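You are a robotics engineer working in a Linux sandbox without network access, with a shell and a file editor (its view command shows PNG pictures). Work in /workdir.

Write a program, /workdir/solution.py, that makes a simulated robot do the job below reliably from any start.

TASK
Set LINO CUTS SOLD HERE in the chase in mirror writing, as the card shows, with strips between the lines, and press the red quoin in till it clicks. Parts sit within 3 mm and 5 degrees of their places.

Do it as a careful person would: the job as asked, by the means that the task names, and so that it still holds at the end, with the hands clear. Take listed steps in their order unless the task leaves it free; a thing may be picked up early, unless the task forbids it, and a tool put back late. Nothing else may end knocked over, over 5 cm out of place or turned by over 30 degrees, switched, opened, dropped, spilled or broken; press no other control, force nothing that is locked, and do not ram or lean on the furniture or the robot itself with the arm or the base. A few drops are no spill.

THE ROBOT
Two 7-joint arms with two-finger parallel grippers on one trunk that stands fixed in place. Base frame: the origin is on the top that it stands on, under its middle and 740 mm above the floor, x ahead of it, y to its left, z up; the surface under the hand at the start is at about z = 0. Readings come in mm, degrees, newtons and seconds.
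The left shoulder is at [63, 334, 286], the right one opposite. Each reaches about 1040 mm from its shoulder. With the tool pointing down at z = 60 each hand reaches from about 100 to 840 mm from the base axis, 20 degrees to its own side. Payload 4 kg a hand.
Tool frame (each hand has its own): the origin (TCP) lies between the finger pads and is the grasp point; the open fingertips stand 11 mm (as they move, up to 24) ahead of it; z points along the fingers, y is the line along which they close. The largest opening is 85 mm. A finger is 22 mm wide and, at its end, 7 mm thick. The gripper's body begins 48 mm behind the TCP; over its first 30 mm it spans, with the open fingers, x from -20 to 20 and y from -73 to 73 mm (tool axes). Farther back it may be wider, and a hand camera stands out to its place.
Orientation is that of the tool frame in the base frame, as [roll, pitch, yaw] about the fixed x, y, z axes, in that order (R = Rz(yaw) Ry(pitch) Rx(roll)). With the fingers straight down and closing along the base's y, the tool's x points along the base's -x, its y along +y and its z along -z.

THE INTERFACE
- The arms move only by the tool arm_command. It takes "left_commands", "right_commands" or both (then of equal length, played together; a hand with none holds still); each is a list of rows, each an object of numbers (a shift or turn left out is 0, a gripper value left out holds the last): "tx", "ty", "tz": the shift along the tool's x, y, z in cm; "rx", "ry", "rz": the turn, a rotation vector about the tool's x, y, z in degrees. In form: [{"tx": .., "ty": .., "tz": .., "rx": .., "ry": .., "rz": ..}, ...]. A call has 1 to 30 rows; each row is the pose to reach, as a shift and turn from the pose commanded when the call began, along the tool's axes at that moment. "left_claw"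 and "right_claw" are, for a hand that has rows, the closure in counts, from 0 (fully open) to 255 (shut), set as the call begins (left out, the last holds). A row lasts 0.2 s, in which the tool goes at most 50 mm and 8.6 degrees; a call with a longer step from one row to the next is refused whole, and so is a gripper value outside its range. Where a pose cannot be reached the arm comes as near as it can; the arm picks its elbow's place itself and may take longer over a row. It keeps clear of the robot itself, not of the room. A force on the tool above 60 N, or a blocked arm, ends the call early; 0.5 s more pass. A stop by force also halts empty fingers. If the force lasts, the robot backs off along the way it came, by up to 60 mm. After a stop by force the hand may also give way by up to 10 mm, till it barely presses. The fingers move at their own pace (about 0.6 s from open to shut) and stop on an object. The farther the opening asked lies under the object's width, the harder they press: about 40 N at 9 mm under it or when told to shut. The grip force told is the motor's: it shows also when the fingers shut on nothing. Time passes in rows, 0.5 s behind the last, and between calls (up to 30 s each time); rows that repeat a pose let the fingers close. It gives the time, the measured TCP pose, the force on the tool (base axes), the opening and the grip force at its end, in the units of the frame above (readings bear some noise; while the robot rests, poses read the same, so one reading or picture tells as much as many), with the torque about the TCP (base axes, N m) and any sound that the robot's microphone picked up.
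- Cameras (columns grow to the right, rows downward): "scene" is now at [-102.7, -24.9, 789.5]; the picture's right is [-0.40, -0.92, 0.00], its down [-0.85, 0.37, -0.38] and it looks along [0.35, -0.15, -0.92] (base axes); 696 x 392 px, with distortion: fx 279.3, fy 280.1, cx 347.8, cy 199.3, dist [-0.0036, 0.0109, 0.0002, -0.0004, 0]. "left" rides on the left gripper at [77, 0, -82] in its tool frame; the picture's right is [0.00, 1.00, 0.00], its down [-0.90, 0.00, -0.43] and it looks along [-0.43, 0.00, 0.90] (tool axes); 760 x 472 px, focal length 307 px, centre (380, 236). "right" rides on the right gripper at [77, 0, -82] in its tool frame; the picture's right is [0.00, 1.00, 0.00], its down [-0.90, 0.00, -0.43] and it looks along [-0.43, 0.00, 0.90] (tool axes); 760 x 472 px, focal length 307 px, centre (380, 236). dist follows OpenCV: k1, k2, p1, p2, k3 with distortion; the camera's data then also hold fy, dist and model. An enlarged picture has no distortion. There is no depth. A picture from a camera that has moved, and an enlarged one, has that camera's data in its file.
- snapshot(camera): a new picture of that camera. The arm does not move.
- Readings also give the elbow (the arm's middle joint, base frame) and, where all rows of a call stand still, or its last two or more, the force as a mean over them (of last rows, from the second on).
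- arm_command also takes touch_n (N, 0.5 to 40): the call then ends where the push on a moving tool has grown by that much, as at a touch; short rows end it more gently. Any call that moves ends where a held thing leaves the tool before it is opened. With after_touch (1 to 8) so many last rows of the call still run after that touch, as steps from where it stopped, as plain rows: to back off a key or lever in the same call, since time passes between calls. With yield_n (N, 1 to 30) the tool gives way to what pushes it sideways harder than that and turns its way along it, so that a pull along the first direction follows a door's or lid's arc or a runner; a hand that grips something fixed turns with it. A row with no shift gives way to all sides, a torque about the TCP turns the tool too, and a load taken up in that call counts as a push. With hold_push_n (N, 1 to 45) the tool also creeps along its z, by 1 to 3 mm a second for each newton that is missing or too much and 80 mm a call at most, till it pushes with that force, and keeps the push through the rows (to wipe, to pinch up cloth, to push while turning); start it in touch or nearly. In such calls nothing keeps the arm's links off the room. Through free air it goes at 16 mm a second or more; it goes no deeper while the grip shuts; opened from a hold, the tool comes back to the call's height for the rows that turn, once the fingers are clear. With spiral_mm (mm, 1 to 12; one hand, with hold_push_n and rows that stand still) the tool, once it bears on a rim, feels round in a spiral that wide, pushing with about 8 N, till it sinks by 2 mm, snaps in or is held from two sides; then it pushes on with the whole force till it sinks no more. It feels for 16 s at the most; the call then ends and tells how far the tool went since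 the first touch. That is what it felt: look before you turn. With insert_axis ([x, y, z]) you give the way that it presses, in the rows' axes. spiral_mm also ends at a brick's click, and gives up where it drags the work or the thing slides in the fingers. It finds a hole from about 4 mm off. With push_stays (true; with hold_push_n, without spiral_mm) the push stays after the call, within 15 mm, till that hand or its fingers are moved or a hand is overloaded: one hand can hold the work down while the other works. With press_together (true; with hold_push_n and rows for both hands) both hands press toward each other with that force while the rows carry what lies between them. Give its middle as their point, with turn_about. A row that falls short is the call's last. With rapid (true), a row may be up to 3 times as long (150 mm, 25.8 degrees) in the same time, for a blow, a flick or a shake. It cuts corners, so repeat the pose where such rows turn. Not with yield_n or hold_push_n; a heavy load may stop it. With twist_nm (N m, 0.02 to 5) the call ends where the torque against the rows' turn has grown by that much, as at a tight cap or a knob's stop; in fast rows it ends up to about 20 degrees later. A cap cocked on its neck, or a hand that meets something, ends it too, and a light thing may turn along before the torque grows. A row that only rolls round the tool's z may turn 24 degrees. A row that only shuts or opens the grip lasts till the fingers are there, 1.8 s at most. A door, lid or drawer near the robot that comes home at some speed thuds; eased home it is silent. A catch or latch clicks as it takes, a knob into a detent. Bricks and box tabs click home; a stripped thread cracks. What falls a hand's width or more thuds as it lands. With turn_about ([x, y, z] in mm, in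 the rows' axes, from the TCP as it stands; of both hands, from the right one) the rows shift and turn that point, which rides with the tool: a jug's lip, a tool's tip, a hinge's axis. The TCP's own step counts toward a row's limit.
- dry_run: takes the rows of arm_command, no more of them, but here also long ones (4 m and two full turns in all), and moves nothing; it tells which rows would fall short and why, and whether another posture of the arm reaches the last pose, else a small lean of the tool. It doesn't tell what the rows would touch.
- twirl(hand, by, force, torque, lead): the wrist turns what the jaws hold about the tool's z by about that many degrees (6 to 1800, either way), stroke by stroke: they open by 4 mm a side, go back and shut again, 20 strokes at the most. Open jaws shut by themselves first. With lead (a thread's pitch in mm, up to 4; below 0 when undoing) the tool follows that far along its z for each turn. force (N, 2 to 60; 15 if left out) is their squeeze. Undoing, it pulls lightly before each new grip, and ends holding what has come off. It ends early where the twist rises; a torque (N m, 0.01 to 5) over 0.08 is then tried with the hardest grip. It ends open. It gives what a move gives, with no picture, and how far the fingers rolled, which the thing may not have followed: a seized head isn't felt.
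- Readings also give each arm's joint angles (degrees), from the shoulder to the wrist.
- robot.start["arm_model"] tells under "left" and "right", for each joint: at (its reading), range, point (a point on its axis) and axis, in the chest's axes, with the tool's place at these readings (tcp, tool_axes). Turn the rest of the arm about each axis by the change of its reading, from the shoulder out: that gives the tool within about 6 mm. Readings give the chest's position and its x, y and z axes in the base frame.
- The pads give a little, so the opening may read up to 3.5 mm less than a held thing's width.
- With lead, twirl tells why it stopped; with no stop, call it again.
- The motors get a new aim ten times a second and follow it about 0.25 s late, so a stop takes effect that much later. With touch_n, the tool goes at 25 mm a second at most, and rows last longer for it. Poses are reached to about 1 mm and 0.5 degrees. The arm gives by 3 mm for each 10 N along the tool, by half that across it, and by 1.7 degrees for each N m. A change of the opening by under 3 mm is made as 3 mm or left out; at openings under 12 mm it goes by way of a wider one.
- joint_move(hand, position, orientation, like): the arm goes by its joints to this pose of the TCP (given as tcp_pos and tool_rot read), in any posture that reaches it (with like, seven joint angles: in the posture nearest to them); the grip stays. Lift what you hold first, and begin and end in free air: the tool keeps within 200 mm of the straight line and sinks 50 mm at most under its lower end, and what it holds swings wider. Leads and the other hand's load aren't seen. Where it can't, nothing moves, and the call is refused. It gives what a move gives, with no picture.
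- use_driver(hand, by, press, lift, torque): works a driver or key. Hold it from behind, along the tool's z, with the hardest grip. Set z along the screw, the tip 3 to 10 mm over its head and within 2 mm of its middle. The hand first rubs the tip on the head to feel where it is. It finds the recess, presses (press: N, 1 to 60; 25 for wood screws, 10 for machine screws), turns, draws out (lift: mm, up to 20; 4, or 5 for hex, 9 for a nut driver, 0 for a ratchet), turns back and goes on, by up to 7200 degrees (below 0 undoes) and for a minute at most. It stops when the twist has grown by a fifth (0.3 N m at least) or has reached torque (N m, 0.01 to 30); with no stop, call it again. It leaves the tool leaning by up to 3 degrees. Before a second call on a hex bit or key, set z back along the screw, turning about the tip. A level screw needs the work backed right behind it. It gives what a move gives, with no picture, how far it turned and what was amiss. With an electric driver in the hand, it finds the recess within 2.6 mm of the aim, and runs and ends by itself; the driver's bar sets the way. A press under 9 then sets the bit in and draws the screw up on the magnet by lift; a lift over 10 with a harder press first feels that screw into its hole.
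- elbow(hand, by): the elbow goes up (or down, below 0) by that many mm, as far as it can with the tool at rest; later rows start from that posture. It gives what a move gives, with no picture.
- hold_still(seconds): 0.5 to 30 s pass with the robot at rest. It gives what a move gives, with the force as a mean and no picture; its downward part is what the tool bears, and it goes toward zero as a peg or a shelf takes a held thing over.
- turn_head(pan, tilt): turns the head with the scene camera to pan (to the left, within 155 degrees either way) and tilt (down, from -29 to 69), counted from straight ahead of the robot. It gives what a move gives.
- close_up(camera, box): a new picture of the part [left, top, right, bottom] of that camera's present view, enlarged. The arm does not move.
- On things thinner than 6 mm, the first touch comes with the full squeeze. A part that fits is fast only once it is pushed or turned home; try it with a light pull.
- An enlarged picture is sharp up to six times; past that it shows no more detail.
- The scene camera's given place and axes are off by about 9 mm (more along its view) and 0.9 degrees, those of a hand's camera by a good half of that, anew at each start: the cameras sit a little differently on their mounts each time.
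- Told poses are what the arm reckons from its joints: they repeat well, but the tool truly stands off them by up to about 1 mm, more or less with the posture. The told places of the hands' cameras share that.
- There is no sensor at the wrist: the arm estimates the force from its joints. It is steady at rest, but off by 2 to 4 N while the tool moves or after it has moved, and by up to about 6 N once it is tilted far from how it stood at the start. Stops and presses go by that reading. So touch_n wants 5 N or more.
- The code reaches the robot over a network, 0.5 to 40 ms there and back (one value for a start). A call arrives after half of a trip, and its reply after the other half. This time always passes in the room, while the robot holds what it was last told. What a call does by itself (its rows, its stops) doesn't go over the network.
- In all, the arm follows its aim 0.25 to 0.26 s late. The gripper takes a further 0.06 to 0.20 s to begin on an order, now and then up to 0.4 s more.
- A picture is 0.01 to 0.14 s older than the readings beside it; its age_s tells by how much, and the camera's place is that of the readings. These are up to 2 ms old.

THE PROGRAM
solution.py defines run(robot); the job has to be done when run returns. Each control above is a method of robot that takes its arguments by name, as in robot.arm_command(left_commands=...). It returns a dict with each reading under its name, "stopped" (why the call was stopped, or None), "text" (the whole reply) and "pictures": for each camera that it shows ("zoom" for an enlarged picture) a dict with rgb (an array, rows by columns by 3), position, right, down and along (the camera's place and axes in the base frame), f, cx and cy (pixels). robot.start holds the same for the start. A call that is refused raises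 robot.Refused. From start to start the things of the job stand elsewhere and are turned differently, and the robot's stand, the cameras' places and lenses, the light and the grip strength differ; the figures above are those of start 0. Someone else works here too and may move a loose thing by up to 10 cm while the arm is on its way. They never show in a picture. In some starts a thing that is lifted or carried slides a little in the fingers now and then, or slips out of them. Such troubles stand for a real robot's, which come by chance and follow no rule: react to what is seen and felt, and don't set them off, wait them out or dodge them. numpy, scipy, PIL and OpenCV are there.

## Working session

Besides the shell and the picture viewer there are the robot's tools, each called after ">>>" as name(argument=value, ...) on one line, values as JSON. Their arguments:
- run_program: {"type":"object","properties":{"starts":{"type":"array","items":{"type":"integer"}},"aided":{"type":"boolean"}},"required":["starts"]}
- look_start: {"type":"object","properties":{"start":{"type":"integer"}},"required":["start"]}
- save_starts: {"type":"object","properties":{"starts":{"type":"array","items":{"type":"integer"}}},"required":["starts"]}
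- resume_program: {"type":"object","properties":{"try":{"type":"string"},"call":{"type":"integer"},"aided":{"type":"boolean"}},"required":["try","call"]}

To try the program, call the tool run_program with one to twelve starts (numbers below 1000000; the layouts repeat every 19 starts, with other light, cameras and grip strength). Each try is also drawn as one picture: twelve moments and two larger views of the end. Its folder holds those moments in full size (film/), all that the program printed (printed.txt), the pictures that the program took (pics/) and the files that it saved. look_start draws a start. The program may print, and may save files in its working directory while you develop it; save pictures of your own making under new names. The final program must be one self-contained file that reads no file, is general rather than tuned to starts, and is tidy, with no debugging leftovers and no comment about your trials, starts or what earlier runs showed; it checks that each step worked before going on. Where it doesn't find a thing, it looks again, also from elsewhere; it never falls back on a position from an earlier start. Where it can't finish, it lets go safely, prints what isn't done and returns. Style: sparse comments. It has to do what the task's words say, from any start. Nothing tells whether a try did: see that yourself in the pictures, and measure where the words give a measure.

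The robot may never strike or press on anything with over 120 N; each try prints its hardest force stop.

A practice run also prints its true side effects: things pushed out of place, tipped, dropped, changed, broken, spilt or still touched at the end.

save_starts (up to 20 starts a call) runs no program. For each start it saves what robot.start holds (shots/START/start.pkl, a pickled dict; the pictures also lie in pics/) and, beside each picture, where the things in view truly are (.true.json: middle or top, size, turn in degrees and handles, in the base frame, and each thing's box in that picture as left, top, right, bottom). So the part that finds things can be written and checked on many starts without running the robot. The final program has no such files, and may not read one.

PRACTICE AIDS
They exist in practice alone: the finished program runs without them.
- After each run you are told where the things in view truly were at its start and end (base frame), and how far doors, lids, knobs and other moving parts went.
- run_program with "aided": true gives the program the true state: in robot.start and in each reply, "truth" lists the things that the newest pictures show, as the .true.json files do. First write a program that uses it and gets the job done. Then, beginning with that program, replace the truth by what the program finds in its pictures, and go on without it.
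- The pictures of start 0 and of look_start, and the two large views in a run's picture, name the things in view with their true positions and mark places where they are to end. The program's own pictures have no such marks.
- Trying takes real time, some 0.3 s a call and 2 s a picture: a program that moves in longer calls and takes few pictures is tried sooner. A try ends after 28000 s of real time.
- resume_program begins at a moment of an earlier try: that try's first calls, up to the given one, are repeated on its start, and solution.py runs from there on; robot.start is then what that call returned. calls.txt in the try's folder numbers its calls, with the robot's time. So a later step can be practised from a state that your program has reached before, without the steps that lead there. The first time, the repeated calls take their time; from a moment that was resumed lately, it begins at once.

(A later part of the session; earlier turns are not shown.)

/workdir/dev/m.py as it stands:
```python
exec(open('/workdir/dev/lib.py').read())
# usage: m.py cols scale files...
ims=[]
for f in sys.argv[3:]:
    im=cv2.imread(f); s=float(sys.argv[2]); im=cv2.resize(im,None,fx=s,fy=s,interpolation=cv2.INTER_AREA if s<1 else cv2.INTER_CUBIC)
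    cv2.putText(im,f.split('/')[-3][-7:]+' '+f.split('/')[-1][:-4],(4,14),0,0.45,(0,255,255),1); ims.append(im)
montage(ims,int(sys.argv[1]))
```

>>> run_program(starts=[512,513,514,515,516,517,518,519,520,521,522,528], aided=true)

```text
start 512: the program ran to its end; ended at 1388 s after 852 calls; force stops 0; side effects: none; picture: runs/066_start512/film.png
truly, at the start (base frame, mm): type chase middle [300.0, -41.0, 9.0], turned -54.0 degrees; letter l block middle [304.0, -367.0, 12.0], turned 47.0 degrees; letter i block middle [508.0, -238.0, 12.0], turned 117.0 degrees; letter n block middle [108.0, -170.0, 12.0], turned -142.0 degrees; letter o block middle [392.0, -455.0, 12.0], turned 97.0 degrees; spacing strip middle [223.0, 95.0, 6.0], turned -45.0 degrees; letter c block middle [80.0, -44.0, 12.0], turned -56.0 degrees; letter u block middle [180.0, 51.0, 12.0], turned -132.0 degrees; letter t block middle [483.0, -78.0, 12.0], turned 82.0 degrees; letter s block middle [107.0, 91.0, 12.0], turned -49.0 degrees; spacing strip middle [179.0, 214.0, 6.0], turned -134.0 degrees; letter s block middle [14.0, 113.0, 12.0], turned -101.0 degrees; letter o block middle [607.0, -175.0, 12.0], turned 57.0 degrees; letter l block middle [342.0, -234.0, 12.0], turned -28.0 degrees; letter d block middle [354.0, -298.0, 12.0], turned 136.0 degrees; spacing strip middle [464.0, -156.0, 6.0], turned -39.0 degrees
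truly, at the end (base frame, mm): type chase middle [300.0, -41.0, 9.0], turned -54.0 degrees; letter l block middle [271.0, -48.0, 18.0], turned -54.0 degrees; letter i block middle [363.0, -18.0, 18.0], turned -54.0 degrees; letter n block middle [349.0, 1.0, 18.0], turned 126.0 degrees; letter o block middle [286.0, -69.0, 18.0], turned -54.0 degrees; spacing strip middle [334.0, -17.0, 12.0], turned 126.0 degrees; letter c block middle [337.0, -61.0, 18.0], turned -54.0 degrees; letter u block middle [322.0, -39.0, 18.0], turned -54.0 degrees; letter t block middle [306.0, -18.0, 18.0], turned -54.0 degrees; letter s block middle [292.0, 2.0, 18.0], turned 126.0 degrees; spacing strip middle [259.0, -71.0, 12.0], turned 126.0 degrees; letter s block middle [301.0, -89.0, 18.0], turned 126.0 degrees; letter o block middle [331.0, 26.0, 18.0], turned -54.0 degrees; letter l block middle [375.0, -34.0, 18.0], turned -54.0 degrees; letter d block middle [256.0, -27.0, 18.0], turned -54.0 degrees; spacing strip middle [297.0, -44.0, 12.0], turned 126.0 degrees
Trying again: the right hand finds no free way.
misaimed by (0, -3.5)
Trying again: the quoin met something on its way in.
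Done: the lines are set and the quoin has clicked in.
calls 852, 1522 s

start 513: the program ran to its end; ended at 1465 s after 751 calls; force stops 0; side effects: none; picture: runs/066_start513/film.png
truly, at the start (base frame, mm): type chase middle [247.0, -77.0, 9.0], turned -95.0 degrees; letter l block middle [176.0, -346.0, 12.0], turned -63.0 degrees; letter i block middle [137.0, -196.0, 12.0], turned 11.0 degrees; letter n block middle [124.0, 182.0, 12.0], turned -32.0 degrees; letter o block middle [290.0, -315.0, 12.0], turned -100.0 degrees; spacing strip middle [322.0, 67.0, 6.0], turned 34.0 degrees; letter c block middle [187.0, 132.0, 12.0], turned -141.0 degrees; letter u block middle [247.0, 195.0, 12.0], turned 163.0 degrees; letter t block middle [353.0, -313.0, 12.0], turned -9.0 degrees; letter s block middle [300.0, 253.0, 12.0], turned -160.0 degrees; spacing strip middle [381.0, 151.0, 6.0], turned -170.0 degrees; letter s block middle [178.0, 75.0, 12.0], turned -136.0 degrees; letter o block middle [488.0, -319.0, 12.0], turned 8.0 degrees; letter l block middle [243.0, -437.0, 12.0], turned 101.0 degrees; letter d block middle [314.0, -370.0, 12.0], turned -176.0 degrees; spacing strip middle [391.0, -228.0, 6.0], turned -62.0 degrees
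truly, at the end (base frame, mm): type chase middle [247.0, -77.0, 9.0], turned -95.0 degrees; letter l block middle [220.0, -63.0, 18.0], turned -95.0 degrees; letter i block middle [309.0, -101.0, 18.0], turned -95.0 degrees; letter n block middle [311.0, -77.0, 18.0], turned 85.0 degrees; letter o block middle [314.0, -46.0, 18.0], turned 85.0 degrees; spacing strip middle [196.0, -73.0, 12.0], turned -95.0 degrees; letter c block middle [262.0, -116.0, 18.0], turned -95.0 degrees; letter u block middle [264.0, -90.0, 18.0], turned -95.0 degrees; letter t block middle [266.0, -63.0, 18.0], turned -95.0 degrees; letter s block middle [216.0, -114.0, 18.0], turned 85.0 degrees; spacing strip middle [242.0, -77.0, 12.0], turned 85.0 degrees; letter s block middle [268.0, -40.0, 18.0], turned 85.0 degrees; letter o block middle [218.0, -89.0, 18.0], turned -95.0 degrees; letter l block middle [308.0, -121.0, 18.0], turned -95.0 degrees; letter d block middle [222.0, -38.0, 18.0], turned -95.0 degrees; spacing strip middle [288.0, -81.0, 12.0], turned -95.0 degrees
Trying again: the L slipped out of the fingers.
Trying again: the U slipped out of the fingers.
Trying again: the S slipped out of the fingers.
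Trying again: the L slipped out of the fingers.
misaimed by (3.3, 0)
Done: the lines are set and the quoin has clicked in.
calls 751, 1564 s

start 514: the program ran to its end; ended at 2454 s after 1333 calls; force stops 0; side effects: none; picture: runs/066_start514/film.png
truly, at the start (base frame, mm): type chase middle [323.0, 96.0, 9.0], turned 91.0 degrees; letter l block middle [227.0, 324.0, 12.0], turned 35.0 degrees; letter i block middle [433.0, -51.0, 12.0], turned -5.0 degrees; letter n block middle [425.0, 336.0, 12.0], turned 13.0 degrees; letter o block middle [212.0, -244.0, 12.0], turned 71.0 degrees; spacing strip middle [347.0, 273.0, 6.0], turned -112.0 degrees; letter c block middle [65.0, 203.0, 12.0], turned 103.0 degrees; letter u block middle [425.0, 419.0, 12.0], turned 140.0 degrees; letter t block middle [160.0, 127.0, 12.0], turned -85.0 degrees; letter s block middle [148.0, 226.0, 12.0], turned 73.0 degrees; spacing strip middle [355.0, 432.0, 6.0], turned -75.0 degrees; letter s block middle [197.0, -3.0, 12.0], turned -165.0 degrees; letter o block middle [145.0, -20.0, 12.0], turned -158.0 degrees; letter l block middle [458.0, -120.0, 12.0], turned -24.0 degrees; letter d block middle [435.0, -210.0, 12.0], turned -37.0 degrees; spacing strip middle [335.0, -63.0, 6.0], turned -100.0 degrees
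truly, at the end (base frame, mm): type chase middle [323.0, 96.0, 9.0], turned 91.0 degrees; letter l block middle [258.0, 133.0, 18.0], turned 91.0 degrees; letter i block middle [258.0, 113.0, 18.0], turned -89.0 degrees; letter n block middle [258.0, 89.0, 18.0], turned 91.0 degrees; letter o block middle [259.0, 59.0, 18.0], turned 91.0 degrees; spacing strip middle [327.0, 96.0, 12.0], turned -89.0 degrees; letter c block middle [304.0, 133.0, 18.0], turned 91.0 degrees; letter u block middle [304.0, 107.0, 18.0], turned 91.0 degrees; letter t block middle [304.0, 80.0, 18.0], turned 91.0 degrees; letter s block middle [305.0, 57.0, 18.0], turned 91.0 degrees; spacing strip middle [373.0, 97.0, 12.0], turned -89.0 degrees; letter s block middle [350.0, 136.0, 18.0], turned -89.0 degrees; letter o block middle [350.0, 110.0, 18.0], turned -89.0 degrees; letter l block middle [350.0, 84.0, 18.0], turned 91.0 degrees; letter d block middle [351.0, 59.0, 18.0], turned 91.0 degrees; spacing strip middle [281.0, 95.0, 12.0], turned -89.0 degrees
Trying again: the T slipped out of the fingers.
Trying again: the S slipped out of the fingers.
Trying again: the S slipped out of the fingers.
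Trying again: the L slipped out of the fingers.
Trying again: the quoin slipped out of the fingers.
misaimed by (4.5, 0)
Trying again: the quoin had caught on the rim.
Trying again: the E does not sit in its place.
Not done: no E was found. Not in place: E, quoin.
calls 1333, 2443 s

start 515: the program ran to its end; ended at 1492 s after 841 calls; force stops 0; side effects: none; picture: runs/066_start515/film.png
truly, at the start (base frame, mm): type chase middle [507.0, 3.0, 9.0], turned -1.0 degrees; letter l block middle [632.0, 167.0, 12.0], turned 145.0 degrees; letter i block middle [713.0, -114.0, 12.0], turned -79.0 degrees; letter n block middle [344.0, -52.0, 12.0], turned -114.0 degrees; letter o block middle [734.0, -189.0, 12.0], turned 120.0 degrees; spacing strip middle [367.0, 68.0, 6.0], turned 11.0 degrees; letter c block middle [371.0, 144.0, 12.0], turned 125.0 degrees; letter u block middle [366.0, 9.0, 12.0], turned 147.0 degrees; letter t block middle [662.0, -155.0, 12.0], turned -171.0 degrees; letter s block middle [270.0, -6.0, 12.0], turned 120.0 degrees; spacing strip middle [156.0, 107.0, 6.0], turned 136.0 degrees; letter s block middle [238.0, -74.0, 12.0], turned -12.0 degrees; letter o block middle [892.0, 84.0, 12.0], turned 157.0 degrees; letter l block middle [788.0, 1.0, 12.0], turned 15.0 degrees; letter d block middle [644.0, 24.0, 12.0], turned 34.0 degrees; spacing strip middle [647.0, 91.0, 6.0], turned 19.0 degrees
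truly, at the end (base frame, mm): type chase middle [507.0, 3.0, 9.0], turned -1.0 degrees; letter l block middle [547.0, 66.0, 18.0], turned -1.0 degrees; letter i block middle [527.0, 67.0, 18.0], turned -1.0 degrees; letter n block middle [503.0, 67.0, 18.0], turned 179.0 degrees; letter o block middle [472.0, 68.0, 18.0], turned -1.0 degrees; spacing strip middle [508.0, 44.0, 12.0], turned -1.0 degrees; letter c block middle [545.0, 20.0, 18.0], turned -1.0 degrees; letter u block middle [519.0, 21.0, 18.0], turned -1.0 degrees; letter t block middle [492.0, 21.0, 18.0], turned -1.0 degrees; letter s block middle [469.0, 22.0, 18.0], turned 179.0 degrees; spacing strip middle [506.0, -48.0, 12.0], turned 179.0 degrees; letter s block middle [546.0, -26.0, 18.0], turned 179.0 degrees; letter o block middle [521.0, -25.0, 18.0], turned -1.0 degrees; letter l block middle [495.0, -25.0, 18.0], turned -1.0 degrees; letter d block middle [470.0, -24.0, 18.0], turned -1.0 degrees; spacing strip middle [507.0, -2.0, 12.0], turned -1.0 degrees
Trying again: the I slipped out of the fingers.
Trying again: the strip slipped out of the fingers.
Trying again: the fingers did not close squarely on the strip.
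misaimed by (-3.3, 0)
Trying again: the quoin had caught on the rim.
Done: the lines are set and the quoin has clicked in.
calls 841, 1589 s

start 516: the program ran to its end; ended at 1309 s after 686 calls; force stops 0; side effects: none; picture: runs/066_start516/film.png
truly, at the start (base frame, mm): type chase middle [329.0, -248.0, 9.0], turned -90.0 degrees; letter n block middle [147.0, -66.0, 12.0], turned 152.0 degrees; letter o block middle [435.0, -381.0, 12.0], turned -89.0 degrees; spacing strip middle [420.0, -92.0, 6.0], turned 97.0 degrees; letter c block middle [331.0, -117.0, 12.0], turned 22.0 degrees; letter u block middle [176.0, 75.0, 12.0], turned -164.0 degrees; letter t block middle [88.0, -618.0, 12.0], turned 79.0 degrees; letter s block middle [186.0, 6.0, 12.0], turned -165.0 degrees; spacing strip middle [376.0, 38.0, 6.0], turned -120.0 degrees; letter s block middle [113.0, -178.0, 12.0], turned -134.0 degrees; letter o block middle [244.0, -430.0, 12.0], turned -86.0 degrees; letter d block middle [347.0, -506.0, 12.0], turned -78.0 degrees; spacing strip middle [287.0, -353.0, 6.0], turned -163.0 degrees; letter h block middle [149.0, -283.0, 12.0], turned -88.0 degrees; letter e block middle [211.0, -638.0, 12.0], turned 172.0 degrees; letter r block middle [252.0, -82.0, 12.0], turned -62.0 degrees
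truly, at the end (base frame, mm): type chase middle [329.0, -248.0, 9.0], turned -90.0 degrees; letter l block middle [301.0, -236.0, 18.0], turned -90.0 degrees; letter i block middle [393.0, -266.0, 18.0], turned 90.0 degrees; letter n block middle [393.0, -242.0, 18.0], turned -90.0 degrees; letter o block middle [393.0, -212.0, 18.0], turned 90.0 degrees; spacing strip middle [324.0, -248.0, 12.0], turned 90.0 degrees; letter c block middle [348.0, -286.0, 18.0], turned -90.0 degrees; letter u block middle [347.0, -259.0, 18.0], turned -90.0 degrees; letter t block middle [347.0, -233.0, 18.0], turned -90.0 degrees; letter s block middle [347.0, -208.0, 18.0], turned -90.0 degrees; spacing strip middle [370.0, -248.0, 12.0], turned 90.0 degrees; letter s block middle [302.0, -287.0, 18.0], turned 90.0 degrees; letter o block middle [301.0, -262.0, 18.0], turned 90.0 degrees; letter l block middle [394.0, -286.0, 18.0], turned -90.0 degrees; letter d block middle [301.0, -211.0, 18.0], turned -90.0 degrees; spacing strip middle [278.0, -248.0, 12.0], turned 90.0 degrees
misaimed by (0, -3.5)
Done: the lines are set and the quoin has clicked in.
calls 686, 1445 s

start 517: the program ran to its end; ended at 1128 s after 601 calls; force stops 0; side effects: none; picture: runs/066_start517/film.png
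truly, at the start (base frame, mm): type chase middle [281.0, -199.0, 9.0], turned -84.0 degrees; letter l block middle [276.0, -497.0, 12.0], turned -170.0 degrees; letter i block middle [236.0, -311.0, 12.0], turned -159.0 degrees; letter n block middle [195.0, -55.0, 12.0], turned 144.0 degrees; letter o block middle [412.0, -449.0, 12.0], turned -82.0 degrees; spacing strip middle [376.0, -40.0, 6.0], turned -101.0 degrees; letter c block middle [97.0, -7.0, 12.0], turned 1.0 degrees; letter u block middle [285.0, -81.0, 12.0], turned -117.0 degrees; letter t block middle [425.0, -314.0, 12.0], turned 56.0 degrees; letter s block middle [272.0, 120.0, 12.0], turned 13.0 degrees; spacing strip middle [351.0, 143.0, 6.0], turned -76.0 degrees; letter s block middle [150.0, 171.0, 12.0], turned 81.0 degrees; letter o block middle [380.0, -525.0, 12.0], turned 176.0 degrees; letter l block middle [265.0, -574.0, 12.0], turned 140.0 degrees; letter d block middle [288.0, -341.0, 12.0], turned -129.0 degrees; spacing strip middle [344.0, -344.0, 6.0], turned -81.0 degrees
truly, at the end (base frame, mm): type chase middle [281.0, -199.0, 9.0], turned -84.0 degrees; letter l block middle [252.0, -190.0, 18.0], turned -84.0 degrees; letter i block middle [347.0, -211.0, 18.0], turned -84.0 degrees; letter n block middle [345.0, -187.0, 18.0], turned -84.0 degrees; letter o block middle [255.0, -216.0, 18.0], turned 96.0 degrees; spacing strip middle [322.0, -195.0, 12.0], turned 96.0 degrees; letter c block middle [303.0, -235.0, 18.0], turned -84.0 degrees; letter u block middle [300.0, -209.0, 18.0], turned -84.0 degrees; letter t block middle [298.0, -181.0, 18.0], turned -84.0 degrees; letter s block middle [295.0, -158.0, 18.0], turned -84.0 degrees; spacing strip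 middle [276.0, -200.0, 12.0], turned 96.0 degrees; letter s block middle [257.0, -241.0, 18.0], turned 96.0 degrees; letter o block middle [342.0, -156.0, 18.0], turned -84.0 degrees; letter l block middle [349.0, -231.0, 18.0], turned -84.0 degrees; letter d block middle [250.0, -165.0, 18.0], turned -84.0 degrees; spacing strip middle [231.0, -204.0, 12.0], turned 96.0 degrees
misaimed by (-7, 0)
Done: the lines are set and the quoin has clicked in.
calls 601, 1176 s

start 518: the program ran to its end; ended at 1589 s after 822 calls; force stops 0; side effects: none; picture: runs/066_start518/film.png
truly, at the start (base frame, mm): type chase middle [326.0, -312.0, 9.0], turned -94.0 degrees; letter l block middle [245.0, -458.0, 12.0], turned 52.0 degrees; letter n block middle [257.0, -3.0, 12.0], turned 76.0 degrees; letter o block middle [449.0, -457.0, 12.0], turned -44.0 degrees; spacing strip middle [412.0, -139.0, 6.0], turned 52.0 degrees; letter c block middle [115.0, -32.0, 12.0], turned -60.0 degrees; letter u block middle [251.0, -176.0, 12.0], turned 84.0 degrees; letter t block middle [227.0, -700.0, 12.0], turned -144.0 degrees; letter s block middle [241.0, 70.0, 12.0], turned -89.0 degrees; spacing strip middle [399.0, 43.0, 6.0], turned 132.0 degrees; letter s block middle [347.0, -40.0, 12.0], turned 68.0 degrees; letter o block middle [439.0, -513.0, 12.0], turned 58.0 degrees; letter l block middle [466.0, -587.0, 12.0], turned 79.0 degrees; spacing strip middle [379.0, -451.0, 6.0], turned -85.0 degrees; letter h block middle [315.0, -427.0, 12.0], turned 3.0 degrees; letter e block middle [356.0, -680.0, 12.0], turned 130.0 degrees
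truly, at the end (base frame, mm): type chase middle [326.0, -312.0, 9.0], turned -94.0 degrees; letter l block middle [388.0, -355.0, 18.0], turned -94.0 degrees; letter i block middle [389.0, -335.0, 18.0], turned -94.0 degrees; letter n block middle [391.0, -311.0, 18.0], turned -94.0 degrees; letter o block middle [298.0, -325.0, 18.0], turned 86.0 degrees; spacing strip middle [322.0, -312.0, 12.0], turned -94.0 degrees; letter c block middle [342.0, -352.0, 18.0], turned -94.0 degrees; letter u block middle [344.0, -325.0, 18.0], turned -94.0 degrees; letter t block middle [346.0, -299.0, 18.0], turned -94.0 degrees; letter s block middle [296.0, -350.0, 18.0], turned 86.0 degrees; spacing strip middle [368.0, -316.0, 12.0], turned -94.0 degrees; letter s block middle [347.0, -275.0, 18.0], turned -94.0 degrees; letter o block middle [393.0, -281.0, 18.0], turned -94.0 degrees; letter l block middle [300.0, -299.0, 18.0], turned -94.0 degrees; letter d block middle [301.0, -274.0, 18.0], turned -94.0 degrees; spacing strip middle [276.0, -309.0, 12.0], turned 86.0 degrees
misaimed by (4.5, 0)
Trying again: the fingers did not close squarely on the quoin.
Trying again: the chase is not where it was.
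Trying again: the chase is not where it was.
Trying again: the chase is not where it was.
Trying again: the chase is not where it was.
Trying again: the chase is not where it was.
Trying again: the chase is not where it was.
Trying again: the chase is not where it was.
Trying again: the chase is not where it was.
Trying again: the chase is not where it was.
Trying again: the chase is not where it was.
Trying again: the chase is not where it was.
Trying again: the chase is not where it was.
Trying again: the chase is not where it was.
Trying again: the chase is not where it was.
Trying again: the chase is not where it was.
Trying again: the chase is not where it was.
Trying again: the chase is not where it was.
Trying again: the chase is not where it was.
Trying again: the chase is not where it was.
Trying again: the chase is not where it was.
Trying again: the chase is not where it was.
Trying again: the chase is not where it was.
Trying again: the chase is not where it was.
Trying again: the chase is not where it was.
Trying again: the chase is not where it was.
Trying again: the chase is not where it was.
Trying again: the chase is not where it was.
Trying again: the chase is not where it was.
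Not done: too many tries have failed. Not in place: quoin.
calls 822, 1704 s

start 519: the program ran to its end; ended at 1104 s after 586 calls; force stops 0; side effects: none; picture: runs/066_start519/film.png
truly, at the start (base frame, mm): type chase middle [326.0, 126.0, 9.0], turned -80.0 degrees; letter l block middle [199.0, -295.0, 12.0], turned 135.0 degrees; letter i block middle [146.0, -92.0, 12.0], turned -107.0 degrees; letter n block middle [381.0, 481.0, 12.0], turned 161.0 degrees; letter o block middle [297.0, -207.0, 12.0], turned 112.0 degrees; spacing strip middle [392.0, 270.0, 6.0], turned -150.0 degrees; letter c block middle [277.0, 374.0, 12.0], turned -151.0 degrees; letter u block middle [424.0, 365.0, 12.0], turned 12.0 degrees; letter t block middle [134.0, -15.0, 12.0], turned -172.0 degrees; letter s block middle [496.0, 450.0, 12.0], turned 18.0 degrees; spacing strip middle [373.0, 379.0, 6.0], turned -81.0 degrees; letter s block middle [197.0, 299.0, 12.0], turned -95.0 degrees; letter o block middle [372.0, -298.0, 12.0], turned 4.0 degrees; letter l block middle [429.0, -142.0, 12.0], turned -169.0 degrees; letter d block middle [269.0, -136.0, 12.0], turned -37.0 degrees; spacing strip middle [284.0, -44.0, 6.0], turned -17.0 degrees
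truly, at the end (base frame, mm): type chase middle [327.0, 126.0, 9.0], turned -80.0 degrees; letter l block middle [297.0, 132.0, 18.0], turned -80.0 degrees; letter i block middle [393.0, 118.0, 18.0], turned -80.0 degrees; letter n block middle [389.0, 142.0, 18.0], turned -80.0 degrees; letter o block middle [384.0, 172.0, 18.0], turned -80.0 degrees; spacing strip middle [322.0, 125.0, 12.0], turned 100.0 degrees; letter c block middle [351.0, 91.0, 18.0], turned -80.0 degrees; letter u block middle [347.0, 117.0, 18.0], turned -80.0 degrees; letter t block middle [342.0, 144.0, 18.0], turned -80.0 degrees; letter s block middle [338.0, 167.0, 18.0], turned -80.0 degrees; spacing strip middle [277.0, 117.0, 12.0], turned 100.0 degrees; letter s block middle [306.0, 82.0, 18.0], turned 100.0 degrees; letter o block middle [302.0, 107.0, 18.0], turned -80.0 degrees; letter l block middle [396.0, 99.0, 18.0], turned -80.0 degrees; letter d block middle [293.0, 157.0, 18.0], turned -80.0 degrees; spacing strip middle [367.0, 132.0, 12.0], turned 100.0 degrees
misaimed by (3.5, -2.5)
Trying again: the quoin met something on its way in.
Done: the lines are set and the quoin has clicked in.
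calls 586, 1146 s

start 520: the program ran to its end; ended at 1227 s after 669 calls; force stops 0; side effects: none; picture: runs/066_start520/film.png
truly, at the start (base frame, mm): type chase middle [253.0, 98.0, 9.0], turned -78.0 degrees; letter l block middle [238.0, -163.0, 12.0], turned -136.0 degrees; letter i block middle [424.0, -273.0, 12.0], turned 108.0 degrees; letter n block middle [324.0, 426.0, 12.0], turned 88.0 degrees; letter o block middle [180.0, -72.0, 12.0], turned -166.0 degrees; spacing strip middle [433.0, 179.0, 6.0], turned -99.0 degrees; letter c block middle [459.0, 272.0, 12.0], turned -162.0 degrees; letter u block middle [169.0, 296.0, 12.0], turned -116.0 degrees; letter t block middle [380.0, -166.0, 12.0], turned 132.0 degrees; letter s block middle [285.0, 247.0, 12.0], turned -130.0 degrees; spacing strip middle [382.0, 413.0, 6.0], turned -71.0 degrees; letter s block middle [225.0, 342.0, 12.0], turned -12.0 degrees; letter o block middle [53.0, -167.0, 12.0], turned 123.0 degrees; letter l block middle [351.0, 260.0, 12.0], turned -104.0 degrees; letter d block middle [116.0, -101.0, 12.0], turned -128.0 degrees; spacing strip middle [428.0, 0.0, 6.0], turned -92.0 degrees
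truly, at the end (base frame, mm): type chase middle [253.0, 99.0, 9.0], turned -78.0 degrees; letter l block middle [223.0, 104.0, 18.0], turned -78.0 degrees; letter i block middle [320.0, 94.0, 18.0], turned -78.0 degrees; letter n block middle [315.0, 117.0, 18.0], turned -78.0 degrees; letter o block middle [308.0, 147.0, 18.0], turned 102.0 degrees; spacing strip middle [293.0, 107.0, 12.0], turned 102.0 degrees; letter c block middle [279.0, 65.0, 18.0], turned -78.0 degrees; letter u block middle [273.0, 91.0, 18.0], turned -78.0 degrees; letter t block middle [268.0, 117.0, 18.0], turned -78.0 degrees; letter s block middle [263.0, 141.0, 18.0], turned -78.0 degrees; spacing strip middle [203.0, 88.0, 12.0], turned 102.0 degrees; letter s block middle [234.0, 54.0, 18.0], turned -78.0 degrees; letter o block middle [229.0, 79.0, 18.0], turned -78.0 degrees; letter l block middle [324.0, 74.0, 18.0], turned -78.0 degrees; letter d block middle [218.0, 129.0, 18.0], turned -78.0 degrees; spacing strip middle [248.0, 97.0, 12.0], turned 102.0 degrees
Trying again: the O slipped out of the fingers.
Trying again: the fingers did not close squarely on the C.
misaimed by (-7, 0)
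Trying again: the quoin met something on its way in.
Done: the lines are set and the quoin has clicked in.
calls 669, 1296 s

start 521: the program ran to its end; ended at 1437 s after 776 calls; force stops 0; side effects: none; picture: runs/066_start521/film.png
truly, at the start (base frame, mm): type chase middle [300.0, -138.0, 9.0], turned -88.0 degrees; letter i block middle [545.0, -381.0, 12.0], turned 59.0 degrees; letter n block middle [159.0, 141.0, 12.0], turned 72.0 degrees; letter o block middle [499.0, -328.0, 12.0], turned -75.0 degrees; spacing strip middle [414.0, 2.0, 6.0], turned -94.0 degrees; letter c block middle [140.0, 41.0, 12.0], turned 157.0 degrees; letter u block middle [357.0, -13.0, 12.0], turned 77.0 degrees; letter t block middle [189.0, -435.0, 12.0], turned 53.0 degrees; letter s block middle [334.0, 277.0, 12.0], turned -144.0 degrees; spacing strip middle [409.0, 138.0, 6.0], turned -80.0 degrees; letter s block middle [200.0, -254.0, 12.0], turned 92.0 degrees; letter o block middle [75.0, -232.0, 12.0], turned 12.0 degrees; letter l block middle [443.0, -297.0, 12.0], turned 91.0 degrees; letter d block middle [368.0, -371.0, 12.0], turned 24.0 degrees; spacing strip middle [260.0, -358.0, 6.0], turned -76.0 degrees; letter h block middle [313.0, -253.0, 12.0], turned 137.0 degrees
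truly, at the end (base frame, mm): type chase middle [300.0, -138.0, 9.0], turned -88.0 degrees; letter l block middle [272.0, -127.0, 18.0], turned -88.0 degrees; letter i block middle [365.0, -154.0, 18.0], turned 92.0 degrees; letter n block middle [364.0, -130.0, 18.0], turned 92.0 degrees; letter o block middle [364.0, -100.0, 18.0], turned 92.0 degrees; spacing strip middle [342.0, -137.0, 12.0], turned 92.0 degrees; letter c block middle [320.0, -175.0, 18.0], turned -88.0 degrees; letter u block middle [319.0, -149.0, 18.0], turned -88.0 degrees; letter t block middle [318.0, -122.0, 18.0], turned -88.0 degrees; letter s block middle [274.0, -178.0, 18.0], turned -88.0 degrees; spacing strip middle [296.0, -138.0, 12.0], turned 92.0 degrees; letter s block middle [318.0, -99.0, 18.0], turned 92.0 degrees; letter o block middle [273.0, -153.0, 18.0], turned -88.0 degrees; letter l block middle [366.0, -174.0, 18.0], turned -88.0 degrees; letter d block middle [272.0, -102.0, 18.0], turned -88.0 degrees; spacing strip middle [250.0, -140.0, 12.0], turned 92.0 degrees
misaimed by (3.3, 0)
Trying again: the quoin had caught on the rim.
Done: the lines are set and the quoin has clicked in.
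calls 776, 1538 s

start 522: the program ran to its end; ended at 1026 s after 601 calls; force stops 0; side effects: none; picture: runs/066_start522/film.png
truly, at the start (base frame, mm): type chase middle [496.0, 28.0, 9.0], turned 10.0 degrees; letter l block middle [569.0, -187.0, 12.0], turned 107.0 degrees; letter i block middle [715.0, 83.0, 12.0], turned -42.0 degrees; letter n block middle [326.0, -133.0, 12.0], turned -122.0 degrees; letter o block middle [917.0, 71.0, 12.0], turned -129.0 degrees; spacing strip middle [340.0, 65.0, 6.0], turned -7.0 degrees; letter c block middle [279.0, 228.0, 12.0], turned -105.0 degrees; letter u block middle [290.0, 133.0, 12.0], turned 136.0 degrees; letter t block middle [808.0, -107.0, 12.0], turned -39.0 degrees; letter s block middle [123.0, 48.0, 12.0], turned -132.0 degrees; spacing strip middle [162.0, 93.0, 6.0], turned 1.0 degrees; letter s block middle [298.0, -39.0, 12.0], turned 113.0 degrees; letter o block middle [660.0, 60.0, 12.0], turned -180.0 degrees; letter l block middle [640.0, -161.0, 12.0], turned 149.0 degrees; letter d block middle [728.0, -88.0, 12.0], turned 61.0 degrees; spacing strip middle [681.0, -11.0, 6.0], turned 34.0 degrees
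truly, at the end (base frame, mm): type chase middle [496.0, 29.0, 9.0], turned 10.0 degrees; letter l block middle [523.0, 99.0, 18.0], turned 10.0 degrees; letter i block middle [503.0, 95.0, 18.0], turned -170.0 degrees; letter n block middle [480.0, 91.0, 18.0], turned -170.0 degrees; letter o block middle [515.0, 4.0, 18.0], turned -170.0 degrees; spacing strip middle [489.0, 69.0, 12.0], turned -170.0 degrees; letter c block middle [530.0, 53.0, 18.0], turned 10.0 degrees; letter u block middle [504.0, 49.0, 18.0], turned 10.0 degrees; letter t block middle [478.0, 44.0, 18.0], turned 10.0 degrees; letter s block middle [540.0, 8.0, 18.0], turned -170.0 degrees; spacing strip middle [497.0, 24.0, 12.0], turned 10.0 degrees; letter s block middle [455.0, 40.0, 18.0], turned -170.0 degrees; letter o block middle [450.0, 86.0, 18.0], turned -170.0 degrees; letter l block middle [490.0, -1.0, 18.0], turned 10.0 degrees; letter d block middle [465.0, -5.0, 18.0], turned 10.0 degrees; spacing strip middle [505.0, -21.0, 12.0], turned 10.0 degrees
misaimed by (3.3, 0)
Done: the lines are set and the quoin has clicked in.
calls 601, 1082 s

start 528: the program ran to its end; ended at 1401 s after 718 calls; force stops 0; side effects: none; picture: runs/066_start528/film.png
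truly, at the start (base frame, mm): type chase middle [340.0, -153.0, 9.0], turned -90.0 degrees; letter i block middle [226.0, -257.0, 12.0], turned -148.0 degrees; letter n block middle [266.0, 2.0, 12.0], turned 138.0 degrees; letter o block middle [248.0, -375.0, 12.0], turned -44.0 degrees; spacing strip middle [361.0, 31.0, 6.0], turned -102.0 degrees; letter c block middle [119.0, -127.0, 12.0], turned 79.0 degrees; letter u block middle [223.0, 61.0, 12.0], turned -102.0 degrees; letter t block middle [444.0, -273.0, 12.0], turned -120.0 degrees; letter s block middle [174.0, 134.0, 12.0], turned 152.0 degrees; spacing strip middle [382.0, 175.0, 6.0], turned 60.0 degrees; letter s block middle [205.0, 258.0, 12.0], turned -124.0 degrees; letter o block middle [331.0, -567.0, 12.0], turned 122.0 degrees; letter l block middle [457.0, -52.0, 12.0], turned -48.0 degrees; letter d block middle [345.0, -263.0, 12.0], turned 19.0 degrees; spacing strip middle [393.0, -289.0, 6.0], turned -93.0 degrees; letter h block middle [442.0, 37.0, 12.0], turned 80.0 degrees
truly, at the end (base frame, mm): type chase middle [340.0, -153.0, 9.0], turned -90.0 degrees; letter l block middle [313.0, -142.0, 18.0], turned -90.0 degrees; letter i block middle [405.0, -172.0, 18.0], turned -90.0 degrees; letter n block middle [405.0, -148.0, 18.0], turned -90.0 degrees; letter o block middle [313.0, -168.0, 18.0], turned 90.0 degrees; spacing strip middle [336.0, -154.0, 12.0], turned 90.0 degrees; letter c block middle [359.0, -191.0, 18.0], turned -90.0 degrees; letter u block middle [359.0, -165.0, 18.0], turned -90.0 degrees; letter t block middle [359.0, -138.0, 18.0], turned -90.0 degrees; letter s block middle [358.0, -115.0, 18.0], turned -90.0 degrees; spacing strip middle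 [382.0, -154.0, 12.0], turned -90.0 degrees; letter s block middle [313.0, -193.0, 18.0], turned 90.0 degrees; letter o block middle [404.0, -118.0, 18.0], turned -90.0 degrees; letter l block middle [405.0, -192.0, 18.0], turned -90.0 degrees; letter d block middle [312.0, -117.0, 18.0], turned -90.0 degrees; spacing strip middle [290.0, -154.0, 12.0], turned 90.0 degrees
misaimed by (7, 0)
Trying again: the quoin had caught on the rim.
Done: the lines are set and the quoin has clicked in.
calls 718, 1538 s
```

```bash
cd /workdir && for r in 514 518; do echo "=== $r"; awk '/misaimed/{f=1} f' runs/066_start$r/log.txt | grep -v "elbow \[" | grep -v "identify_stray [a-z]* \[ *-\?[0-9]*\. " | sed 's/ q \[.*\] / /; s/stopped in row.*/STOP/' | awk '!/     [lr] 1[3-9] | [lr] 2[01] /' | cut -c1-165 | head -58; done
```

```text
=== 514
[775 1397s] PRINT misaimed by (4.5, 0)
[776 1398s]     r 3  [425.9, 102.1, 79.4] [-180.0, -0.2, -88.6] F [0.4, 1.2, -1.1] gap 12.0 
[778 1408s]     r 3 {'right_claw': 196} [423.6, 102.1, 64.0] [-179.9, 0.4, -89.2] F [0.9, 1.8, -0.4] gap 19.2 
[779 1408s]     r 2  [423.7, 101.3, 65.4] [-179.9, -0.1, -89.2] F [1.2, 1.7, -1.2] gap 19.2 
[780 1411s]     r 6 {'right_claw': 255} [423.3, 97.4, 74.8] [-179.9, -0.1, -89.2] F [0.3, 2.4, -2.2] gap 12.0 
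[781 1418s]     r 12 {'touch_n': 6} [423.2, 97.2, 65.5] [-179.9, -0.1, -89.2] F [0.0, 0.9, -0.4] gap 12.0 {'stopped': "STOP
[781 1418s] fetch quoin
[782 1422s]     r 3  [423.1, 97.2, 79.8] [-179.9, -0.1, -89.2] F [0.2, 0.8, -2.2] gap 12.0 
[784 1430s]     r 12  [267.8, -390.9, 260.4] [-179.9, 0.5, -127.6] F [-0.4, 1.1, -1.6] gap 0.0 
[786 1433s]     r 12  [163.6, -716.2, 379.6] [-179.9, 0.2, -164.9] F [-0.7, 0.5, -1.1] gap 0.0 
[788 1439s]     joint_move [-70  12   6  80  -1  88 -89] [163.8, -715.7, 379.8] 
[789 1442s] approach left quoin [423.6  97.4  11.   90.8] tool [424.  97.  60.  91.   0.   0.] open 36
[790 1446s]     l 12 {'left_claw': 148} [299.9, 391.0, 234.2] [-179.8, 0.1, -11.0] F [-2.5, 0.5, -1.1] gap 34.8 
[791 1449s]     l 12 {'left_claw': 148} [424.7, 98.3, 102.7] [-179.9, 0.2, -89.0] F [-0.9, -0.9, -0.4] gap 34.8 
[792 1450s] look_around left
[794 1454s] identify_stray quoin [386.5  26.   12. ]
[794 1456s] identify_stray quoin [425.5  89.   12. ]
[794 1456s]   SET quoin [0. 0. 0.] 0 NO
[794 1456s] look_around -> 0  unclear [[386.0, 26.0], [426.0, 89.0]]
[794 1456s] approach -> False [423.6  97.4  11.   90.8] slant 0.0
[794 1456s] PRINT Trying again: the quoin had caught on the rim.
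[794 1456s] take_stock 
[794 1456s] empty_hand 
[795 1461s]     l 12  [281.3, 435.6, 254.9] [-180.0, 0.2, -48.4] F [-1.4, -1.4, 0.0] gap 34.8 
[796 1463s]     l 11  [163.0, 716.5, 379.4] [179.7, -0.1, -14.9] F [-0.3, -0.3, -1.7] gap 34.8 
[797 1464s] look_around scene
[799 1468s] identify_stray quoin [410.5  32.   12. ]
[799 1471s] identify_stray -> quoin [404.5  21.4  17.  -98. ] slant 90.0
[799 1471s] identify_stray quoin [431.5 107.   12. ]
[799 1471s] look_around -> 1 quoin(404,21,-98,z17,s90) unclear [[432.0, 107.0]]
[802 1479s]   SET H [-0.21 -1.04 -0.51] 0.99 
[802 1479s]   SET E [-0.29 -0.84 -0.45] 0.99 
[802 1479s]   SET R [-0.45 -1.36 -0.66] 0.95 
[802 1479s]   SET E [-0.56 -4.52 -0.96] 0.4 NO
[804 1483s]   SET E [-0.26 -4.25 -1.07] 0.56 NO
[805 1485s]     l 11 {'left_claw': 1} [377.2, 66.3, 117.0] [179.7, -7.6, -18.2] F [-1.3, -1.4, -1.2] gap 85.2 
[806 1487s]     l 11 {'left_claw': 1} [387.3, 99.2, 116.5] [-179.9, -14.9, -75.2] F [-1.4, -0.7, -1.4] gap 85.2 
[808 1490s]   SET E [-0.33 -4.08 -1.15] 0.6 NO
[808 1490s] look_around left
[810 1493s] identify_stray wood [410.5  53.   12. ]
[810 1495s] identify_stray quoin [389.5  32.   12. ]
[810 1497s] identify_stray -> quoin [392.5  30.   30.   96. ] slant 180.0
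[810 1497s] identify_stray quoin [425.5 110.   12. ]
[810 1497s] look_around -> 1 quoin(392,30,96,z30,s180) unclear [[410.0, 53.0], [426.0, 110.0]]
[810 1497s] take_stock -> done 18
[810 1497s] search ['E']
[811 1503s]     l 12  [264.2, 436.7, 260.2] [176.3, -5.6, -41.9] F [-0.4, -0.8, -1.3] gap 85.2 
[812 1505s]     l 11  [162.6, 715.1, 380.0] [-179.9, -0.2, -14.9] F [-1.9, -1.1, -2.0] gap 85.2 
[812 1505s] look_around scene
[813 1507s] look_around -> 1 quoin(392,30,96,z30,s180) unclear []
[816 1513s] look_around left
[818 1516s] identify_stray wood [410.5  50.   12. ]
[818 1518s] look_around -> 1 quoin(392,30,96,z30,s180) unclear [[410.0, 50.0]]
[819 1521s]     l 5 {'left_claw': 1} [243.3, 78.8, 165.7] [179.9, -0.2, -15.1] F [-0.9, -1.0, -0.6] gap 85.2 
[819 1521s] look_around left
[823 1525s] identify_stray wood [-78.5 122.   12. ]
[823 1526s] identify_stray wood [-75.5 191.   12. ]
[823 1526s] identify_stray wood [-75.5 230.   12. ]
=== 518
[653 1365s] PRINT misaimed by (4.5, 0)
[654 1367s]     l 3  [222.8, -311.5, 79.2] [-179.9, 0.3, -93.8] F [0.6, 2.2, 0.0] gap 12.0 
[656 1382s]     l 3 {'left_claw': 196} [226.0, -313.0, 64.3] [-180.0, -0.5, -93.8] F [-0.9, 1.9, 0.9] gap 19.2 
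[657 1382s]     l 2  [225.3, -312.0, 65.7] [180.0, -0.1, -93.8] F [0.4, 1.4, -0.2] gap 19.2 
[658 1384s]     l 6 {'left_claw': 255} [226.1, -307.8, 75.3] [180.0, 0.0, -93.8] F [-0.7, 1.7, -0.4] gap 11.6 
[659 1388s]     l 12 {'touch_n': 6} [226.1, -307.6, 65.9] [180.0, -0.1, -93.8] F [-1.0, 2.4, 1.5] gap 11.6 {'stopped': "STOP
[659 1388s] fetch quoin
[660 1390s]     l 3  [226.0, -307.4, 79.9] [180.0, -0.1, -93.8] F [0.0, 2.6, -1.5] gap 11.6 
[665 1404s] approach left quoin [ 226.  -307.4   11.3  -93.8] tool [ 226. -307.   60.   86.    0.    0.] open 36
[672 1417s] approach -> True [ 226.  -307.4   11.3  -93.8] slant 0.0
[673 1418s]     l 3  [226.3, -307.5, 88.3] [180.0, -0.1, -93.7] F [-0.8, 2.0, 1.4] gap 36.0 
[674 1420s]     l 8 {'touch_n': 8} [226.1, -308.0, 60.5] [180.0, -0.1, -93.7] F [-0.8, 1.3, 1.0] gap 36.0 
[675 1424s]     l 3 {'left_claw': 255} [228.6, -310.1, 67.0] [-179.6, -0.4, -93.6] F [0.5, 0.7, 7.2] gap 0.0 
[676 1427s]     l 3 {'left_claw': 148} [228.6, -309.9, 67.1] [-179.5, -0.3, -93.6] F [-1.3, 1.2, -0.3] gap 36.0 
[676 1427s] PRINT Trying again: the fingers did not close squarely on the quoin.
[676 1427s] take_stock 
[676 1427s] empty_hand 
[677 1428s]     l 2  [225.7, -308.0, 71.8] [179.9, 0.1, -94.1] F [-1.0, 1.2, 0.7] gap 36.0 
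[678 1429s]     l 2  [226.2, -307.7, 78.6] [179.9, 0.1, -94.1] F [-0.4, 0.9, 0.4] gap 36.0 
[682 1438s] look_around scene
[684 1441s] identify_stray quoin [ 221.5 -326.5   12. ]
[684 1441s]   SET quoin [ 0.  0. -0.] 0 
[684 1441s] identify_stray -> quoin [ 230.2 -306.5    6.   -94.2] slant 0.0
[684 1441s] look_around -> 1 quoin(230,-306,-94,z6,s0) unclear []
[686 1445s] PRINT Trying again: the chase is not where it was.
[686 1445s] take_stock 
[686 1445s] empty_hand 
[688 1449s] look_around scene
[689 1451s] look_around -> 1 quoin(230,-306,-94,z6,s0) unclear []
[691 1455s] PRINT Trying again: the chase is not where it was.
[691 1455s] take_stock 
[691 1455s] empty_hand 
[693 1458s] look_around scene
[694 1460s] look_around -> 1 quoin(230,-306,-94,z6,s0) unclear []
[696 1464s] PRINT Trying again: the chase is not where it was.
[696 1464s] take_stock 
[696 1464s] empty_hand 
[698 1468s] look_around scene
[699 1470s] look_around -> 1 quoin(230,-306,-94,z6,s0) unclear []
[701 1474s] PRINT Trying again: the chase is not where it was.
[701 1474s] take_stock 
[701 1474s] empty_hand 
[703 1478s] look_around scene
[704 1480s] look_around -> 1 quoin(230,-306,-94,z6,s0) unclear []
[706 1484s] PRINT Trying again: the chase is not where it was.
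[706 1484s] take_stock 
[706 1484s] empty_hand 
[708 1487s] look_around scene
[709 1489s] look_around -> 1 quoin(230,-306,-94,z6,s0) unclear []
[711 1493s] PRINT Trying again: the chase is not where it was.
[711 1493s] take_stock 
[711 1493s] empty_hand 
[713 1496s] look_around scene
[714 1498s] look_around -> 1 quoin(230,-306,-94,z6,s0) unclear []
[716 1502s] PRINT Trying again: the chase is not where it was.
[716 1502s] take_stock 
[716 1502s] empty_hand 
[718 1506s] look_around scene
```

```bash
cd /workdir && for r in 514 518 515 521 528 517 522; do echo "=== $r"; awk '/misaimed/{f=1} f' runs/066_start$r/log.txt | sed 's/ q \[[^]]*\] / /; s/stopped in row \([0-9]*\).*/STOP \1/' | cut -c1-150 | sed -n 3,8p; done; P=runs/066_start518/pics; python3 dev/m.py 3 0.6 $(ls $P/*.png | sed 's/.*\///' | sort -n | grep -v scene | awk -F_ '$1>690' | head -6 | sed "s|^|$P/|")
```

```text
=== 514
[777 1404s]     r 16 {'touch_n': 12} [423.8, 102.2, 64.2] [-179.9, 0.3, -89.2] F [-1.5, 0.0, 7.6] gap 12.0 
[778 1408s]     r 3 {'right_claw': 196} [423.6, 102.1, 64.0] [-179.9, 0.4, -89.2] F [0.9, 1.8, -0.4] gap 19.2 
[779 1408s]     r 2  [423.7, 101.3, 65.4] [-179.9, -0.1, -89.2] F [1.2, 1.7, -1.2] gap 19.2 
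[780 1411s]     r 6 {'right_claw': 255} [423.3, 97.4, 74.8] [-179.9, -0.1, -89.2] F [0.3, 2.4, -2.2] gap 12.0 
[781 1418s]     r 12 {'touch_n': 6} [423.2, 97.2, 65.5] [-179.9, -0.1, -89.2] F [0.0, 0.9, -0.4] gap 12.0 {'stopped': "STOP 11
[781 1418s] fetch quoin
=== 518
[655 1377s]     l 16 {'touch_n': 12} [226.0, -313.1, 64.5] [-179.9, -0.5, -93.8] F [-1.9, 3.8, 6.8] gap 12.0 
[656 1382s]     l 3 {'left_claw': 196} [226.0, -313.0, 64.3] [-180.0, -0.5, -93.8] F [-0.9, 1.9, 0.9] gap 19.2 
[657 1382s]     l 2  [225.3, -312.0, 65.7] [180.0, -0.1, -93.8] F [0.4, 1.4, -0.2] gap 19.2 
[658 1384s]     l 6 {'left_claw': 255} [226.1, -307.8, 75.3] [180.0, 0.0, -93.8] F [-0.7, 1.7, -0.4] gap 11.6 
[659 1388s]     l 12 {'touch_n': 6} [226.1, -307.6, 65.9] [180.0, -0.1, -93.8] F [-1.0, 2.4, 1.5] gap 11.6 {'stopped': "STOP 11
[659 1388s] fetch quoin
=== 515
[785 1451s]     r 16 {'touch_n': 12} [503.3, -97.7, 63.4] [180.0, -0.1, -1.0] F [-1.1, -0.4, 7.7] gap 12.1 
[786 1454s]     r 3 {'right_claw': 195} [503.2, -97.8, 63.2] [179.9, 0.0, -1.0] F [-1.7, 0.5, 1.1] gap 20.0 
[787 1455s]     r 2  [501.5, -97.8, 65.4] [179.5, -0.5, -1.0] F [-1.8, 0.2, 0.2] gap 20.0 
[788 1456s]     r 6 {'right_claw': 255} [504.1, -98.1, 75.9] [179.4, -0.5, -1.0] F [-1.3, 0.2, 0.3] gap 0.0 
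[789 1460s]     r 12 {'touch_n': 6} [504.0, -98.0, 67.1] [179.4, -0.4, -1.0] F [-0.3, -0.6, 0.4] gap 0.0 {'stopped': "STOP 11
[789 1460s] fetch quoin
=== 521
[720 1396s]     l 16 {'touch_n': 12} [200.5, -143.8, 64.2] [-179.8, -0.7, -88.6] F [-1.8, 3.7, 8.7] gap 12.1 
[721 1400s]     l 3 {'left_claw': 195} [200.5, -143.6, 64.2] [-179.8, -0.7, -88.6] F [-0.1, 0.0, 1.0] gap 20.1 
[722 1400s]     l 2  [200.2, -143.6, 65.1] [-179.8, -0.2, -88.6] F [0.1, 0.2, 0.2] gap 20.1 
[723 1402s]     l 6 {'left_claw': 255} [199.5, -140.4, 75.7] [-179.8, -0.2, -88.6] F [-0.4, 0.4, -0.4] gap 0.0 
[724 1406s]     l 12 {'touch_n': 6} [199.9, -140.8, 66.9] [-179.8, -0.2, -88.6] F [-0.8, 0.0, 1.3] gap 0.0 {'stopped': "STOP 10
[724 1406s] fetch quoin
=== 528
[660 1400s]     l 16 {'touch_n': 12} [240.7, -162.2, 62.9] [-179.4, -1.0, -90.2] F [0.5, 1.7, 7.7] gap 11.9 
[661 1404s]     l 3 {'left_claw': 196} [240.8, -162.3, 62.8] [-179.4, -1.0, -90.2] F [1.1, -1.1, 1.3] gap 20.0 
[662 1405s]     l 2  [240.5, -161.8, 65.7] [-179.4, -0.5, -90.2] F [0.8, -1.6, 0.8] gap 20.0 
[663 1407s]     l 7 {'left_claw': 255} [239.4, -154.7, 75.7] [-179.4, -0.5, -90.2] F [1.3, -1.3, -0.4] gap 0.0 
[664 1411s]     l 12 {'touch_n': 6} [239.7, -154.5, 67.1] [-179.5, -0.5, -90.2] F [-0.2, 0.0, 1.6] gap 0.0 {'stopped': "STOP 10
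[664 1411s] fetch quoin
=== 517
[588 1131s]     l 16 {'touch_n': 12} [180.0, -202.8, 63.7] [-179.2, -0.5, -85.0] F [0.8, -1.8, 7.2] gap 12.0 
[589 1134s]     l 3 {'left_claw': 196} [180.0, -202.4, 63.7] [-179.2, -0.3, -85.0] F [0.9, -0.9, 1.3] gap 19.2 
[590 1135s]     l 2  [179.7, -201.4, 66.2] [-179.3, -0.9, -85.0] F [-0.5, -1.2, -1.5] gap 19.2 
[591 1136s]     l 7 {'left_claw': 255} [180.2, -208.4, 75.6] [-179.3, -0.8, -85.0] F [0.7, 0.3, -1.5] gap 11.5 
[592 1140s]     l 12 {'touch_n': 6} [180.0, -208.4, 61.6] [-179.3, -0.9, -84.9] F [0.0, -0.3, 0.3] gap 0.0 {'stopped': 'STOP 12
[593 1149s]     l 12 {'hold_push_n': 18, 'insert_axis': [-0.015707317311820675, 0.01221549365417238, 0.9998020113490723]} [179.9, -208.9, 61.2] [-179.
=== 522
[586 1028s]     r 16 {'touch_n': 12} [517.0, -69.0, 64.1] [179.8, 0.6, 9.9] F [-4.3, -0.4, 5.4] gap 12.1 
[587 1031s]     r 3 {'right_claw': 195} [516.9, -69.0, 63.9] [179.8, 0.6, 9.9] F [-1.4, 0.0, -1.2] gap 20.1 
[588 1031s]     r 2  [518.0, -69.4, 65.9] [179.9, 1.1, 9.9] F [-0.9, -0.7, -1.7] gap 20.4 
[589 1033s]     r 6 {'right_claw': 255} [514.0, -70.6, 75.6] [179.9, 1.1, 9.9] F [-0.2, 1.0, -2.7] gap 12.1 
[590 1037s]     r 12 {'touch_n': 6} [514.6, -69.9, 64.3] [179.9, 1.2, 9.9] F [-1.0, 1.1, -0.9] gap 12.1 {'stopped': "STOP 12
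[591 1047s]     r 12 {'hold_push_n': 18, 'insert_axis': [0.020942419883356957, -0.0017449455865458602, 0.9997791607221713]} [515.7, -69.0, 61.0] [-179
```

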